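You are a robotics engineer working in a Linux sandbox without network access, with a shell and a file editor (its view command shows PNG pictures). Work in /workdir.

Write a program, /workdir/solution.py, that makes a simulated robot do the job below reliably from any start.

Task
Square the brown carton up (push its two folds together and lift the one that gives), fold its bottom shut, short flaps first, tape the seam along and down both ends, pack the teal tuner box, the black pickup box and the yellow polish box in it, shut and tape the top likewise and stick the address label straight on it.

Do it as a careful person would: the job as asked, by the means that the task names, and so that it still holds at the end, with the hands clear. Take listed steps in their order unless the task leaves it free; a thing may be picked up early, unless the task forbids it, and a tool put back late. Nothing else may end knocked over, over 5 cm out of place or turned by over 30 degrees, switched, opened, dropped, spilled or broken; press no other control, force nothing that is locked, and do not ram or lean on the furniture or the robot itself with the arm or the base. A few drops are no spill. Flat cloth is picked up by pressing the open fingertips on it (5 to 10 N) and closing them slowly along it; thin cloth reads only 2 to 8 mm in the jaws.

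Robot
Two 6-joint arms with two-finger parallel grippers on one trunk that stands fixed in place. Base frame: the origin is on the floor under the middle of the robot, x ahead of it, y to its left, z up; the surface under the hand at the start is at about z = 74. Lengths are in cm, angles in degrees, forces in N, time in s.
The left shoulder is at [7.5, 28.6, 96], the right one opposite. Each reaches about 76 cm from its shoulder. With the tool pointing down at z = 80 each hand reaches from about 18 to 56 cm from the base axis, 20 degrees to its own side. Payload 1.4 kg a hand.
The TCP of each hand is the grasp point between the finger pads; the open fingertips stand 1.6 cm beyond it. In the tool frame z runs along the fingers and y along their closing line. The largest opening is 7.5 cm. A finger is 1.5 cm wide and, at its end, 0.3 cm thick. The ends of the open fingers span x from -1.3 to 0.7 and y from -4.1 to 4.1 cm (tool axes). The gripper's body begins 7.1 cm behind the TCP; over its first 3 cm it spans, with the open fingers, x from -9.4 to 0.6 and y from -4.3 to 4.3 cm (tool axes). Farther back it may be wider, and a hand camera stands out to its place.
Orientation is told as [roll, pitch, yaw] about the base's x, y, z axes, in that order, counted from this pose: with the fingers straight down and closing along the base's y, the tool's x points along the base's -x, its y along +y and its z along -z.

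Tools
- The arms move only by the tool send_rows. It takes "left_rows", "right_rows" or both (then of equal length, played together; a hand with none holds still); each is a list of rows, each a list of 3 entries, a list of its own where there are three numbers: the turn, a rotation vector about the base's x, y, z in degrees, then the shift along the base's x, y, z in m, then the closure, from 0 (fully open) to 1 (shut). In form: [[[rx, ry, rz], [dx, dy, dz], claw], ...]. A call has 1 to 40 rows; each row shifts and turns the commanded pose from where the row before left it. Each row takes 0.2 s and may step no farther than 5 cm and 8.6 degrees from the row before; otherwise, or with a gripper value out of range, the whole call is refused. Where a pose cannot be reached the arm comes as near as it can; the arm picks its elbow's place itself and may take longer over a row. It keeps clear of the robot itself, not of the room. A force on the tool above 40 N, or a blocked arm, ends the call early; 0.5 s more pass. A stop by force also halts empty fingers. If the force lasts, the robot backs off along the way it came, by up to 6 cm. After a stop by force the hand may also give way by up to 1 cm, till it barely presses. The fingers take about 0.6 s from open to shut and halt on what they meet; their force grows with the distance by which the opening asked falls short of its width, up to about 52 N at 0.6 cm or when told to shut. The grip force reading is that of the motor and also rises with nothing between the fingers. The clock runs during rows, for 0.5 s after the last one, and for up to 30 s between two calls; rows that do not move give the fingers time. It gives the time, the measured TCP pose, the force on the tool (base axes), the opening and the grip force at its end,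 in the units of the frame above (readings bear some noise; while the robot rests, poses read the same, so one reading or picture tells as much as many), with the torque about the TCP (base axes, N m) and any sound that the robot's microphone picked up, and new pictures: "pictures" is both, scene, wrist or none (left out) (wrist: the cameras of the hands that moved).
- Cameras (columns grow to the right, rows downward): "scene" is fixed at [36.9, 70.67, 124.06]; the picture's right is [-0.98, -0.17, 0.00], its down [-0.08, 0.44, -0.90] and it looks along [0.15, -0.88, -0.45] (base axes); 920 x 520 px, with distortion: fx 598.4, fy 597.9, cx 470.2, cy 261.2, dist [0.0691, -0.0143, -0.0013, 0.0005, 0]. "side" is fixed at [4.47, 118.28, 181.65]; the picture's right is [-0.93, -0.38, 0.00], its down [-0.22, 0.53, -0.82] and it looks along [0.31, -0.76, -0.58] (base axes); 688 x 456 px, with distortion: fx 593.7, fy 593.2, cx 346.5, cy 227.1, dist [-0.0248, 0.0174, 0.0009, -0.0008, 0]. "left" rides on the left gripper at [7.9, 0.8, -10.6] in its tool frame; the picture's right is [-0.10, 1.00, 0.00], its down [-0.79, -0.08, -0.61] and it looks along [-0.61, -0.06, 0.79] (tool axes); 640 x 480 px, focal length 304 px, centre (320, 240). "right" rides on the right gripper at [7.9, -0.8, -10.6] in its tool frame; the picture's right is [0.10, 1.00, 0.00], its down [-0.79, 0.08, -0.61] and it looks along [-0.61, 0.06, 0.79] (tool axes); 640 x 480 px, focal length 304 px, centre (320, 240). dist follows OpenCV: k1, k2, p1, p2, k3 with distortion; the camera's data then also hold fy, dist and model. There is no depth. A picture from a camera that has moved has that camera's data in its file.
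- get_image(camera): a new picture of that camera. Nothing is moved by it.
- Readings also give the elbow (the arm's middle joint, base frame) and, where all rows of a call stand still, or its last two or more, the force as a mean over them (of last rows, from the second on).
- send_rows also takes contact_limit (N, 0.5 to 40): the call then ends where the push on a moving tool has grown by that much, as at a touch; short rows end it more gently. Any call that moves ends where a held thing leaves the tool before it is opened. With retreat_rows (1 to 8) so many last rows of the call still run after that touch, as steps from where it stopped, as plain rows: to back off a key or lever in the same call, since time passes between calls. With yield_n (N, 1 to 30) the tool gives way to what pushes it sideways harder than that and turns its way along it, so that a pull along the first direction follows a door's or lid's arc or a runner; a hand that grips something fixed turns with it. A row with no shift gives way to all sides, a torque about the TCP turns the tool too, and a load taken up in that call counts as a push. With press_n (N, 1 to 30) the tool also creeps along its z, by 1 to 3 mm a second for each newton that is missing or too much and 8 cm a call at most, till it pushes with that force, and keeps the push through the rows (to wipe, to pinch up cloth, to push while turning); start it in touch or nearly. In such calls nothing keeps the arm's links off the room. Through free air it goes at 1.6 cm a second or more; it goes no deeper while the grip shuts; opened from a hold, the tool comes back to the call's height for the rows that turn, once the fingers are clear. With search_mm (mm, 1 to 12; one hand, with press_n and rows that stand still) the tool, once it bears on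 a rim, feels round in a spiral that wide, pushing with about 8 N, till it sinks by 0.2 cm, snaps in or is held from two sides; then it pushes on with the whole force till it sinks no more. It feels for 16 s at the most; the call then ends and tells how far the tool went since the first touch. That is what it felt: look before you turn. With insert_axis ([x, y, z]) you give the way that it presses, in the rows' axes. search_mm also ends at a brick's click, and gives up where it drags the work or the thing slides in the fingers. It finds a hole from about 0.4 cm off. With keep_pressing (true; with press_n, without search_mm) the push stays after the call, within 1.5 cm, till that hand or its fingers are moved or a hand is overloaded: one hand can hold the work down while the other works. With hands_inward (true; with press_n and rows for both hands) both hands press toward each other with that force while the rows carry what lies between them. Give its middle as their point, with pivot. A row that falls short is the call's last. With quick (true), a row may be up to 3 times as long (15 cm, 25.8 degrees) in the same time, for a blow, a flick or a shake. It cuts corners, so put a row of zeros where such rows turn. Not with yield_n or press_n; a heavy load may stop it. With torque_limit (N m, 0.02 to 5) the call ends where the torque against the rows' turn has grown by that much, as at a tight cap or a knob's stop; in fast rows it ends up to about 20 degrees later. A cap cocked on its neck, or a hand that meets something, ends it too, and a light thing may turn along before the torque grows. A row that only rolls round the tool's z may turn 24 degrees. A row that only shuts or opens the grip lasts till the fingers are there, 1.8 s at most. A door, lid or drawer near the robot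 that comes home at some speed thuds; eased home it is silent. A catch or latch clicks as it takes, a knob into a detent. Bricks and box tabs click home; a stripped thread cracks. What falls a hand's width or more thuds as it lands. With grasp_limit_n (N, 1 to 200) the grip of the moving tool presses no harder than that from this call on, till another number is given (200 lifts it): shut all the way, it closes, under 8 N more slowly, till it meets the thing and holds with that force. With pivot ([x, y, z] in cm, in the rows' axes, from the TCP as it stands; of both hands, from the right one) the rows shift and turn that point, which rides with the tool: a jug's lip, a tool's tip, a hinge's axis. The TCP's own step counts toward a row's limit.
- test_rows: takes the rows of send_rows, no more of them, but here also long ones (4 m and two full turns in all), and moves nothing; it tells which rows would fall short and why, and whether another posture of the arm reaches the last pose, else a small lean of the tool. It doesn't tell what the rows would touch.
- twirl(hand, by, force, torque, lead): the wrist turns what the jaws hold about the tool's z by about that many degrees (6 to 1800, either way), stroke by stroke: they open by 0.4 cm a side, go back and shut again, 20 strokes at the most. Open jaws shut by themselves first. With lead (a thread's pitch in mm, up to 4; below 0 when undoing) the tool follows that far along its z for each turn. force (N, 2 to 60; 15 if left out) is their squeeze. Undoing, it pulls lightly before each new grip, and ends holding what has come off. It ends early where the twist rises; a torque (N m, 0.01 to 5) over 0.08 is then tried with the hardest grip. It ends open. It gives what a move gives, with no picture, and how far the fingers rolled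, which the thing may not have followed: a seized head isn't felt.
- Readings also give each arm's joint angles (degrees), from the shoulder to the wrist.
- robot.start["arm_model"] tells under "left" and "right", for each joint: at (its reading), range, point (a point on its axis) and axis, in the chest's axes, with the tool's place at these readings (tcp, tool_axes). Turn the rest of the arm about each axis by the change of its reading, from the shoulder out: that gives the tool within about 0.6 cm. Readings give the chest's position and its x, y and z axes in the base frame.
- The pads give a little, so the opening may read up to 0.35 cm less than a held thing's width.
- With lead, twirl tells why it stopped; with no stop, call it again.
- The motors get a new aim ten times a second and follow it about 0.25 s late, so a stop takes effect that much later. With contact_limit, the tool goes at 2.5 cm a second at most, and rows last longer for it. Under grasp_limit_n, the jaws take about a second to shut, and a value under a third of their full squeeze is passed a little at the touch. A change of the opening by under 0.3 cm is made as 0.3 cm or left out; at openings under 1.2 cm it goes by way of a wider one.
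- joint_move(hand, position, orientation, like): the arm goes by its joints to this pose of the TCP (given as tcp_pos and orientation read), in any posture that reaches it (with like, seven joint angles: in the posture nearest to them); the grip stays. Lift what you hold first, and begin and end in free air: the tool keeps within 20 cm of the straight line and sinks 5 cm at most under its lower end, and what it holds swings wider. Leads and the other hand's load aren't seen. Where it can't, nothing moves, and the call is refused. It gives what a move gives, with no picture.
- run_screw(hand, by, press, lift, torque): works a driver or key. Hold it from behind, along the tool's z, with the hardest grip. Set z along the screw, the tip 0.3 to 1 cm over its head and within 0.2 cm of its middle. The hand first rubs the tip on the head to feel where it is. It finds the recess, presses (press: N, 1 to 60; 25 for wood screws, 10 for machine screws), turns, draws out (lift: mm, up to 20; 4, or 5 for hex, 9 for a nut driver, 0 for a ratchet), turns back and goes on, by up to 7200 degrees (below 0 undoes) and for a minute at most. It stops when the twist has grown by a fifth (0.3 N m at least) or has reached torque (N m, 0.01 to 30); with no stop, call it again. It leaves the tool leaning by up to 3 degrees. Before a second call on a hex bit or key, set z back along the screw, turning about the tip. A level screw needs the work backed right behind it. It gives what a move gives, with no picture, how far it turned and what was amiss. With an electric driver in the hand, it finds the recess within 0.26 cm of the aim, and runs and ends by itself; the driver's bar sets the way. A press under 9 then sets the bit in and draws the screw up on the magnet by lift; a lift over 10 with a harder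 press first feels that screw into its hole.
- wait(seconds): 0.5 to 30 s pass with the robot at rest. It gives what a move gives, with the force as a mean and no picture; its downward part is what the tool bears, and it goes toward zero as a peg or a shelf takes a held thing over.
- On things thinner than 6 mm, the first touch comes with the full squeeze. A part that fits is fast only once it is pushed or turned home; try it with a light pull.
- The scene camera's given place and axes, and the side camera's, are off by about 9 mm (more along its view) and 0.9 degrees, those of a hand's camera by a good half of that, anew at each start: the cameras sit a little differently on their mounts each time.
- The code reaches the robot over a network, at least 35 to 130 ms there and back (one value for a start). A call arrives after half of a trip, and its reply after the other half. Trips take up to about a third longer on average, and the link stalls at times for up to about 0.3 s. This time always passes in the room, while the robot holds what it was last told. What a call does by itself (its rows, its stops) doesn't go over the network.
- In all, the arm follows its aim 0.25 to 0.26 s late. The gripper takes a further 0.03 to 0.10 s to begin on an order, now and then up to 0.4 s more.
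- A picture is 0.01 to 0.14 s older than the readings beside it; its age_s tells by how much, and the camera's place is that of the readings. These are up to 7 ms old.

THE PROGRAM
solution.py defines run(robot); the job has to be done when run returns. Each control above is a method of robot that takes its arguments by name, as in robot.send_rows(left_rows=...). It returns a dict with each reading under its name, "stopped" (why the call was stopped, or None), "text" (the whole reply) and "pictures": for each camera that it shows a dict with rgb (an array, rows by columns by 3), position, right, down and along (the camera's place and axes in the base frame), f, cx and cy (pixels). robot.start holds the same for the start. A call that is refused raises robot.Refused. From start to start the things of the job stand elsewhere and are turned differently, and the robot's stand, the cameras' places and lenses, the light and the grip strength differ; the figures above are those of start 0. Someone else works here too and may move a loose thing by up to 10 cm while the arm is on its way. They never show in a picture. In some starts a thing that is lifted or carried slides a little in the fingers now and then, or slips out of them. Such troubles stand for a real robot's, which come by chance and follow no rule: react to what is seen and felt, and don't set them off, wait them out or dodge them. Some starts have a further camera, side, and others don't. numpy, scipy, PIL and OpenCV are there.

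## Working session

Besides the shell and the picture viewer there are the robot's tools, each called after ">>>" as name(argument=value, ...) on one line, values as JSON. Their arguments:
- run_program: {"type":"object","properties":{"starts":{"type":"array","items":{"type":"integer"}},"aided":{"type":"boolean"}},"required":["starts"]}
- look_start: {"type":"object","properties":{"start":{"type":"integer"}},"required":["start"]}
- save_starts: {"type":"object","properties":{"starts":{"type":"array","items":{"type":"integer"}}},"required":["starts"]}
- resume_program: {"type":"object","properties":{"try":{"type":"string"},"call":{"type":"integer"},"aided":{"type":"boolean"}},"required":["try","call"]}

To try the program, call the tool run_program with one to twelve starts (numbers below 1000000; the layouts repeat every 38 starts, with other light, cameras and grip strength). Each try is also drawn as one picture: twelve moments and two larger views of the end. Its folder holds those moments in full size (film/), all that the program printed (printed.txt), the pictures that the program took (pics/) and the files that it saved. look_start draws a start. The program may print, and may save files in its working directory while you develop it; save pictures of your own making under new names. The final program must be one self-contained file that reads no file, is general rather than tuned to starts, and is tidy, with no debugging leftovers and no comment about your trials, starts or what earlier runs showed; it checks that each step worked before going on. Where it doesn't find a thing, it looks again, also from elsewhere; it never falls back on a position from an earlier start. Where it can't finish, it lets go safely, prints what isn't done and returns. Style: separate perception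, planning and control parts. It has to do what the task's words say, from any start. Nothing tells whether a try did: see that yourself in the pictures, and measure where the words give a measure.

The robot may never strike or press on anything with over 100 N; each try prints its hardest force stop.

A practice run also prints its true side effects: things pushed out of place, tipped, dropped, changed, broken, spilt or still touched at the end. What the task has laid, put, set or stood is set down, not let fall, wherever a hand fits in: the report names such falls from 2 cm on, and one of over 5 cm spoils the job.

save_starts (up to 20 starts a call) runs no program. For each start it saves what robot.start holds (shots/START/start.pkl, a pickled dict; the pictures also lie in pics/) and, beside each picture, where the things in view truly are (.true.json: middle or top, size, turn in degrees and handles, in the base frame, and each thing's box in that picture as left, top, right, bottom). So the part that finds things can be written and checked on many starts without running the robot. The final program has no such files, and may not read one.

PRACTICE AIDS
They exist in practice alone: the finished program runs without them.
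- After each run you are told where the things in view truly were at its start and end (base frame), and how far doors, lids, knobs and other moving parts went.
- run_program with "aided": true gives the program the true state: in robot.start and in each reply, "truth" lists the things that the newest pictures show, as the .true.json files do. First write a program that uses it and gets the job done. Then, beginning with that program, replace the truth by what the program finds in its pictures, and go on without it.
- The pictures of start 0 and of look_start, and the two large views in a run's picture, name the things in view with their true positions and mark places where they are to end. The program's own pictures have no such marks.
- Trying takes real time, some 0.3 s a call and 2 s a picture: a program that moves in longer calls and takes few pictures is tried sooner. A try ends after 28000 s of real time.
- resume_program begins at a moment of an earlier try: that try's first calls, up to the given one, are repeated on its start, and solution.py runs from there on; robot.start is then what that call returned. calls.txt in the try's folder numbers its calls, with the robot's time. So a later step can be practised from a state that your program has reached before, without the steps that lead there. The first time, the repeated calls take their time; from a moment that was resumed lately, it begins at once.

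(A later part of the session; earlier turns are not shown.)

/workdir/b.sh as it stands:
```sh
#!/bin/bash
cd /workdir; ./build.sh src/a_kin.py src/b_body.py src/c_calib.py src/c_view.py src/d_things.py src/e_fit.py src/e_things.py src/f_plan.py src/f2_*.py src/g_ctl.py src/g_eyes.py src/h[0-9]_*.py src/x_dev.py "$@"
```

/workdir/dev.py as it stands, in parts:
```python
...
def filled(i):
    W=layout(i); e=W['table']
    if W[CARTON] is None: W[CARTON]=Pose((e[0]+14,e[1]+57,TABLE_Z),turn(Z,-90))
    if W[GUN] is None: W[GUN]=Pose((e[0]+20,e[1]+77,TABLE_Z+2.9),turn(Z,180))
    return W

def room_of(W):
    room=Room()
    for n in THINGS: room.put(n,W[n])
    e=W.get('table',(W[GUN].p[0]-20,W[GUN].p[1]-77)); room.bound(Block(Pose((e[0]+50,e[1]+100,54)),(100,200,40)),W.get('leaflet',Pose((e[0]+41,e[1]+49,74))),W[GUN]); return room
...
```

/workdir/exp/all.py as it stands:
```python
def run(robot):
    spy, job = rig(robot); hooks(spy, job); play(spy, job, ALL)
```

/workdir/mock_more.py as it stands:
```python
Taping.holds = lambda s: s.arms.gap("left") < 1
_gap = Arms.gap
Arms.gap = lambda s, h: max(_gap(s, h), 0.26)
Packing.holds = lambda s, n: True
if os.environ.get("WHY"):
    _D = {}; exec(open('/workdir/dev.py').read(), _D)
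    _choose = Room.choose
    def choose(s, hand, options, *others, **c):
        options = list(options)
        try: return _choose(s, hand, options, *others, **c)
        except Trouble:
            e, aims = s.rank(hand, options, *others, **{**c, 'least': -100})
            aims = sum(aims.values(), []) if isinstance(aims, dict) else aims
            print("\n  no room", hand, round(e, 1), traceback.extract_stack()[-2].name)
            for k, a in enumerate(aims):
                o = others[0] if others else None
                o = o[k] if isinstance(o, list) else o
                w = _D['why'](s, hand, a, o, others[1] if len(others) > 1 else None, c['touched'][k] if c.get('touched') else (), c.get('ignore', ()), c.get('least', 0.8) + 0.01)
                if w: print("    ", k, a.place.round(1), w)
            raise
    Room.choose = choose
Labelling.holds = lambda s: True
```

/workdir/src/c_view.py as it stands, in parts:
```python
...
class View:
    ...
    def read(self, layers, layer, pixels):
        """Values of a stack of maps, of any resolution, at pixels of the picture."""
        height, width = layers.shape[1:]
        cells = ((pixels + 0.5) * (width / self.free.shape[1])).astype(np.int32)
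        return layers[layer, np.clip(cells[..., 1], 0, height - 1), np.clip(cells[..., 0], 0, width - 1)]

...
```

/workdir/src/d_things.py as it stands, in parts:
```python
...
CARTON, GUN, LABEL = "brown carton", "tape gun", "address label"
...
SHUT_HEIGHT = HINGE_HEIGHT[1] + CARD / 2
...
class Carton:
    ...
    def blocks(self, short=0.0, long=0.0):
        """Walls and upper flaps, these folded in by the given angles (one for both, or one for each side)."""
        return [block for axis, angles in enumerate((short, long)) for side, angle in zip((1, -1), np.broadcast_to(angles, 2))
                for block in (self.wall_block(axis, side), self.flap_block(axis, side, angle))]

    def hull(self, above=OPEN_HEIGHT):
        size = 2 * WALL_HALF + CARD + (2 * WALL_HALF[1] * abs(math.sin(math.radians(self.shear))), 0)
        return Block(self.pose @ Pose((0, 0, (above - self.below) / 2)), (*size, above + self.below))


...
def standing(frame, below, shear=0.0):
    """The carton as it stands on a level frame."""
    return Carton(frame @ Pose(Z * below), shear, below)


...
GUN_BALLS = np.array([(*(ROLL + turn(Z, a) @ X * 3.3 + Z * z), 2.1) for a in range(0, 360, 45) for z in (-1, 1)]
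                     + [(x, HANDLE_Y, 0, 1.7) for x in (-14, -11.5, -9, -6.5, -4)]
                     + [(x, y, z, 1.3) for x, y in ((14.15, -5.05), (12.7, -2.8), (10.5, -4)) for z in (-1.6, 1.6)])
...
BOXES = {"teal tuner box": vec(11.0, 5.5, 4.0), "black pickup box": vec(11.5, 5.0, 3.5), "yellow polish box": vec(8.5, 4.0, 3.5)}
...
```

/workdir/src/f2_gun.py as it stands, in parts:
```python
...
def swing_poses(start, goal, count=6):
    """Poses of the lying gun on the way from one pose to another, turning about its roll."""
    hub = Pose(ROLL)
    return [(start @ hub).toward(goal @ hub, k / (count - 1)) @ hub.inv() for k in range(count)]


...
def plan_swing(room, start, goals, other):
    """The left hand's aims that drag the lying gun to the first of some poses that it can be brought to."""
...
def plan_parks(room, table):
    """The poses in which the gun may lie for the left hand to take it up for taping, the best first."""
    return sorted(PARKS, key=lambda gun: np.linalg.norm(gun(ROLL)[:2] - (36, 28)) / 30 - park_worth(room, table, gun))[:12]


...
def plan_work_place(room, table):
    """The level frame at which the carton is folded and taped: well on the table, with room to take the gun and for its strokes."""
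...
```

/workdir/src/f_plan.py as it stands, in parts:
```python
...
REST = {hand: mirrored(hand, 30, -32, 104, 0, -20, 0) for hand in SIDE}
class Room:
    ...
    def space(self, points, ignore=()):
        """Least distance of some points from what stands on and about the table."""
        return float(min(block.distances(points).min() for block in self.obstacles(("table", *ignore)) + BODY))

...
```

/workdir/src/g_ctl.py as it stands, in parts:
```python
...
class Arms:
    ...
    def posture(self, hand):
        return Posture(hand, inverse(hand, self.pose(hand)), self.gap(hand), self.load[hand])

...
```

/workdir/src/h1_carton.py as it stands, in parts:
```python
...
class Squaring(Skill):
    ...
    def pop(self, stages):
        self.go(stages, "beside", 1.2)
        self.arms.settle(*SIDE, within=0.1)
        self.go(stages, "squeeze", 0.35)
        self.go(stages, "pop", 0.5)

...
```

```bash
cd /workdir && cat src/h3_taping.py; ls /tmp/mock* mock* 2>/dev/null | head; sed -n 1,200p mock.py | grep -n "log\|chdir" | head
```

```text
# ---------------------------------------------------------------- control: the tape gun

HANDLE_GAP = (1.4, 2.6)
GUN_PLAY = (1.3, 11.0)
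BRACING = 0.65


class Taping(Skill):
    """Works the tape gun with the left hand."""

    held = TAPING_GRASP

    def grasp(self, over, around):
        """Shuts the jaws on the handle, unless the gun no longer lies where it did. Returns whether they hold it."""
        arms = self.arms
        arms.travel("left", over)
        if not self.eyes.stays(GUN, "left"):
            return False
        arms.move({"left": around}, 1.5)
        arms.settle("left")
        arms.grip("left", 0.0, grasp_limit_n=FULL_GRIP)
        if not self.holds():
            self.let_go(around, over)
        return self.holds()

    def holds(self):
        return HANDLE_GAP[0] < self.arms.gap("left") < HANDLE_GAP[1]

    def let_go(self, around, over):
        self.arms.move({"left": around}, rest=2)
        self.arms.move({"left": over}, 1.5)

    def swing(self, goals):
        """Drags the lying gun to one of some poses. Returns whether it did."""
        aims, goal = plan_swing(self.room, self.eyes.places[GUN], goals, self.arms.posture("right"))
        if not self.grasp(*aims[:2]):
            return False
        self.arms.move({"left": aims[3:-2]}, 1.5)
        self.let_go(*aims[-2:])
        self.eyes.note(GUN, goal)
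        self.eyes.refresh(GUN, "left")
        return True

    def pick_up(self):
        """Turns the gun on the table till it can be taken as taping needs it, and grips it."""
        for _ in range(7):
            parks, gun = plan_parks(self.room, self.eyes.table), self.eyes.places[GUN]
            if taking_ease(self.room, gun) < min(0.8, taking_ease(self.room, parks[0]) - 0.7):
                self.swing(parks)
            elif self.grasp(*taking_aims(gun)):
                self.carry(TAPING_GRASP)
                return self.room.blocks.pop(GUN)
        raise Trouble("the hand does not get hold of the tape gun")

    def sits(self, gripped):
        """Notes how the gun has slid in the jaws since a view of it. Returns whether it can still be worked with."""
        slip = self.eyes.slip(gripped)
        self.carry(TAPING_GRASP @ slip.inv())
        aims = sum(taping_strokes(self.eyes.carton, self.held).values(), [])
        return self.holds() and np.less(slip.gap(Pose()), GUN_PLAY).all() and min(aim.margin("left") for aim in aims) > 0

    def bring(self):
        """Takes the gun to the carton's right wall. If it slips on the way, it is laid down and taken anew."""
        arms = self.arms
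        for _ in range(6):
            try:
                self.pick_up()
                gripped = arms.look("left")
                arms.move({"left": arms.aim["left"].away(Z * 7)}, 1.2)
                if self.sits(gripped):
                    arms.travel("left", taping_strokes(self.eyes.carton, self.held)["near"][0])
                    if self.sits(gripped):
                        return
            except Halted:
                arms.come_off("left")
            if arms.load["left"] is None:
                self.eyes.refresh(GUN, "left")
            else:
                self.lay_down()
        raise Trouble("the tape gun keeps slipping in the hand")

    def carry(self, grasp):
        self.held, self.arms.load["left"], self.arms.weight["left"] = grasp, gun_load(grasp), (GUN_WEIGHT, grasp.inv()(GUN_MIDDLE))

    def lay_down(self):
        arms, parks = self.arms, plan_parks(self.room, self.eyes.table)
        over, around = taking_aims(parks[0], self.held)
        arms.travel("left", over.changed(gap=0.0))
        arms.settle("left")
        arms.move({"left": around.changed(gap=0.0, push=-Z * 3)}, 0.8)
        arms.unload("left")
        self.let_go(around, over)
        self.eyes.note(GUN, parks[0])
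        self.eyes.refresh(GUN, "left")

    def stroke(self, aims, strict=True):
        """Takes the roller through some aims, the right hand bracing the carton. Returns whether tape was heard to unroll."""
        arms, earlier = self.arms, len(self.arms.sounds)
        braces = [arms.aim["right"].changed(push=-Z * HOLD_FORCE - aim.push * vec(BRACING, BRACING, 0)) for aim in aims]
        arms.move({"left": aims, "right": braces}, 0.7)
        if strict and np.linalg.norm(arms.miss("left")) > 2.8:
            raise Trouble("the roller has left its track")
        return "rip" in arms.sounds[earlier:]

    def tape(self, aside):
        """Tapes the seam while the right hand holds the flaps down; aside are its aims for making way.
        Returns for each end whether the tape was heard to stick all the way there."""
        self.bring()
        arms, strokes = self.arms, taping_strokes(self.eyes.carton, self.held)
        arms.move({"left": strokes["near"]}, 1.0)
        arms.settle("left")
        first = [self.stroke(strokes[name]) for name in ("start", "up", "over")][:2]
        arms.settle("left", within=0.25)
        for name in ("land", "on"):
            self.stroke(strokes[name])
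        arms.move({"right": aside}, 1.0)
        for name in ("along", "beyond"):
            self.stroke(strokes[name])
        arms.settle("left", within=0.25)
        last = [self.stroke(strokes[name]) for name in ("meet", "down")]
        self.cut(strokes)
        arms.move({"right": aside[-2]}, 1.5)
        return all(first), all(last)

    def cut(self, strokes):
        """Tips the blade on to the tape till it is heard to part."""
        for name in ("cut", "cut again", "cut again"):
            self.stroke(strokes[name], strict=False)
            if [sound for sound in self.arms.sounds if sound in ("rip", "snap")][-1:] != ["rip"]:
                return
mock.py
mock_more.py

/tmp/mock:
fric.pkl
log.txt
replies.pkl
survey.pkl

/tmp/mocka:
5:work = f'/tmp/mock{os.environ.get("M", "")}'; os.makedirs(work, exist_ok=True); os.chdir(work)
39:    t = time.time(); R = Robot(); print(lay, end=' '); G['run'](R); print('    robot time', round(R.r['t'] - r['t']), 'cpu', round(time.time() - t), [l for l in open('log.txt') if l.startswith('!!')], flush=True)
40:    os.rename('log.txt', f'log{lay}.txt')
```

```bash
cd /workdir && tail -12 /tmp/mocka/log32.txt | cut -c1-200; cat > /tmp/t.py <<'EOF'
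exec(open('/workdir/dev.py').read())
for i in range(38):
    W=filled(i); room=room_of(W); table=room.blocks['table'][0] if 'table' in room.blocks else None
    bench=plan_work_place(room,table)
    for n in list(BOXES)+[LABEL]:
        if n!=LABEL: room.blocks.pop(n,None)
    room.blocks[CARTON]=standing(bench,SHUT_HEIGHT).blocks(90,90) if 0 else [standing(bench,SHUT_HEIGHT).hull(SHUT_HEIGHT)]
    park=plan_parks(room,table)[0]
    home=W[GUN]
    sp=[round(room.space(p(GUN_BALLS[:,:3]),[GUN]),1) for p in swing_poses(park,home)]
    try: plan_swing(room,park,[home],REST['right'].posture('right')); ok='ok'
    except Trouble: ok='NO'
    print(i,ok,'bench',bench.p[:2],'home',home.p[:2],round(home.yaw),'park',park.p[:2],round(park.yaw),sp)
EOF
OMP_NUM_THREADS=1 python3 /tmp/t.py 2>&1 | tail -40
```

```text
#335 t658 r [ 30.61 -32.11 102.63] F1 g1.0 w None 
#336 t659 r [ 29.99 -32.1  106.56] F1 g1.0 w None 
#337 t660 r [ 30.91 -32.06 102.69] F1 g1.0 w None 
#338 t661 l [ 30.88  31.87 102.64] F0 g2.26 w None 
!  MISHAP there is no room to turn the tape gun ['tidy_up:2999', 'swing:2626', 'g:3083', 'plan_swing:1796']
#340 t662 l [ 30.88  31.87 102.64] F0 g2.26 w None 
#341 t663 l [ 29.97  31.9  106.5 ] F0 g2.26 w None 
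#342 t664 r [ 30.91 -32.06 102.69] F1 g1.0 w None 
#343 t665 r [ 29.99 -32.1  106.56] F1 g1.0 w None 
#344 t666 r [ 30.91 -32.06 102.69] F1 g1.0 w None 
#345 t668 l [ 30.88  31.87 102.64] F0 g2.26 w None 
!! TROUBLE there is no room to turn the tape gun ['do:2909', 'tidy_up:2999', 'swing:2626', 'g:3083', 'plan_swing:1796']
0 ok bench [43.5 -1. ] home [54.4 32.4] -2 park [34.49 24.5 ] 53 [8.4, 9.1, 8.1, 7.2, 6.0, 4.9]
1 ok bench [43.5 -1. ] home [42.  22.4] 10 park [34.08 18.71] 46 [5.5, 5.7, 5.4, 5.2, 4.7, 4.2]
2 ok bench [43.5 -1. ] home [52.5 33.5] 5 park [34.49 24.5 ] 53 [9.5, 9.7, 8.6, 7.4, 5.9, 4.5]
3 ok bench [43.5 -1. ] home [53.5 34.4] 0 park [34.49 24.5 ] 53 [10.4, 10.6, 9.3, 7.9, 6.3, 4.8]
4 NO bench [43.5 -1. ] home [46.1 27.9] 180 park [34.49 22.5 ] 53 [5.9, 1.7, -1.1, -1.6, 0.2, 4.0]
5 NO bench [43.5 -1. ] home [43.7 26.2] 180 park [32.49 20.5 ] 53 [6.2, 1.9, -1.1, -1.4, 0.3, 3.9]
6 ok bench [43.5 -1. ] home [49.6 30.9] 2 park [34.49 24.5 ] 53 [6.9, 7.7, 7.1, 6.5, 5.5, 4.7]
7 ok bench [43.5 -1. ] home [48.9 22.2] 5 park [35.69 18.97] 39 [5.9, 5.7, 5.5, 5.2, 4.8, 3.9]
8 ok bench [43.5 -4. ] home [44.4 21.1] 3 park [33.69 18.97] 39 [4.8, 4.8, 4.9, 4.8, 4.7, 4.6]
9 ok bench [43.5 -1. ] home [43.9 22.6] 7 park [34.08 18.71] 46 [5.7, 5.9, 5.6, 5.4, 4.9, 4.4]
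10 NO bench [43.5 -1. ] home [46.3 29.7] 180 park [34.49 24.5 ] 53 [5.7, 1.5, -1.2, -1.6, 0.2, 3.9]
11 ok bench [43.5 -1. ] home [47.6 31.3] 8 park [34.49 24.5 ] 53 [7.3, 7.8, 7.2, 6.4, 5.4, 4.3]
12 ok bench [43.5 -1. ] home [52.3 21.6] 3 park [35.69 18.97] 39 [5.3, 5.2, 5.2, 5.0, 4.8, 4.6]
13 NO bench [43.5 -1. ] home [46.3 34.7] 180 park [34.49 24.5 ] 53 [10.7, 5.5, 1.8, 0.4, 1.2, 3.9]
14 ok bench [43.5 -1. ] home [47.4 33.3] -1 park [34.49 24.5 ] 53 [9.3, 9.8, 8.6, 7.5, 6.1, 4.9]
15 ok bench [43.5 -1. ] home [48.8 32.2] 5 park [34.49 24.5 ] 53 [8.2, 8.6, 7.8, 6.9, 5.7, 4.0]
16 ok bench [43.5 -1. ] home [43.9 27.1] -2 park [36.08 22.71] 46 [6.2, 6.5, 6.2, 5.8, 5.3, 4.9]
17 NO bench [43.5 -1. ] home [45.1 31.3] 180 park [34.49 24.5 ] 53 [7.3, 2.8, -0.2, -1.0, 0.5, 3.9]
18 NO bench [43.5 -1. ] home [46.1 33.1] 180 park [34.49 24.5 ] 53 [9.1, 4.2, 0.9, -0.3, 0.9, 3.9]
19 NO bench [43.5 -1. ] home [50.  34.3] 180 park [34.49 24.5 ] 53 [10.3, 5.2, 1.1, 0.2, 1.1, 3.9]
20 NO bench [43.5 -1. ] home [47.9 34.6] 180 park [34.49 24.5 ] 53 [10.6, 5.4, 1.7, 0.3, 1.2, 3.9]
21 ok bench [41.  2.] home [35.6 24.2] 0 park [33.69 20.97] 39 [5.9, 5.8, 5.7, 5.4, 5.1, 4.8]
22 NO bench [43.5 -1. ] home [46. 35.] 180 park [34.49 24.5 ] 53 [10.8, 5.7, 2.0, 0.5, 1.3, 3.9]
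23 ok bench [43.5 -1. ] home [51.2 34.9] 0 park [34.49 24.5 ] 53 [10.8, 11.0, 9.6, 8.1, 5.9, 3.1]
24 NO bench [43.5 -1. ] home [40.5 28.7] 180 park [34.49 22.5 ] 53 [6.7, 2.3, -0.6, -1.2, 0.4, 3.9]
25 NO bench [43.5 -1. ] home [41. 35.] 180 park [34.49 24.5 ] 53 [10.8, 5.7, 2.0, 0.5, 1.3, 3.9]
26 NO bench [43.5 -1. ] home [40.9 32.1] 180 park [34.49 24.5 ] 53 [8.1, 3.4, 0.3, -0.7, 0.7, 3.9]
27 NO bench [43.5 -1. ] home [46.8 29.2] 180 park [34.49 22.5 ] 53 [7.2, 2.7, -0.7, -1.0, 0.5, 3.9]
28 ok bench [41.  5.] home [35.9 26.1] 4 park [33.69 22.97] 39 [5.8, 5.6, 5.5, 5.2, 4.9, 4.6]
29 ok bench [43.5 -1. ] home [52.6 29. ] 3 park [34.49 22.5 ] 53 [7.0, 7.7, 7.1, 6.5, 5.5, 4.6]
30 ok bench [43.5 -1. ] home [47.4 32.9] 0 park [34.49 24.5 ] 53 [8.9, 9.4, 8.4, 7.3, 6.0, 4.8]
31 ok bench [43.5 -1. ] home [51.6 29. ] -2 park [34.49 22.5 ] 53 [7.0, 8.0, 7.3, 6.6, 5.7, 4.9]
32 NO bench [43.5 -1. ] home [47.1 30.6] 180 park [34.49 24.5 ] 53 [6.6, 2.2, -0.6, -1.3, 0.4, 3.9]
33 ok bench [41.  5.] home [49.  34.7] 0 park [32.49 26.5 ] 53 [8.7, 9.2, 8.2, 6.3, 4.4, 3.5]
34 ok bench [41. -1.] home [36.7 33.5] 0 park [34.49 24.5 ] 53 [9.5, 8.3, 6.8, 5.6, 4.8, 4.3]
35 ok bench [43.5 -1. ] home [48.9 27.2] 5 park [36.08 22.71] 46 [6.3, 6.4, 6.1, 5.7, 5.1, 3.9]
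36 ok bench [43.5 -1. ] home [41.5 32. ] 1 park [34.49 24.5 ] 53 [8.0, 8.6, 7.8, 7.0, 5.8, 4.7]
37 ok bench [43.5 -1. ] home [51.1 32. ] -2 park [34.49 24.5 ] 53 [8.0, 8.8, 7.9, 7.0, 5.9, 4.9]
```

```bash
cd /workdir && sed -i 's/TABLE_Z+2.9),turn(Z,180))/TABLE_Z+2.9),turn(Z,2))/' dev.py && ./b.sh exp/e41.py exp/all.py
```

```text
(no output)
```

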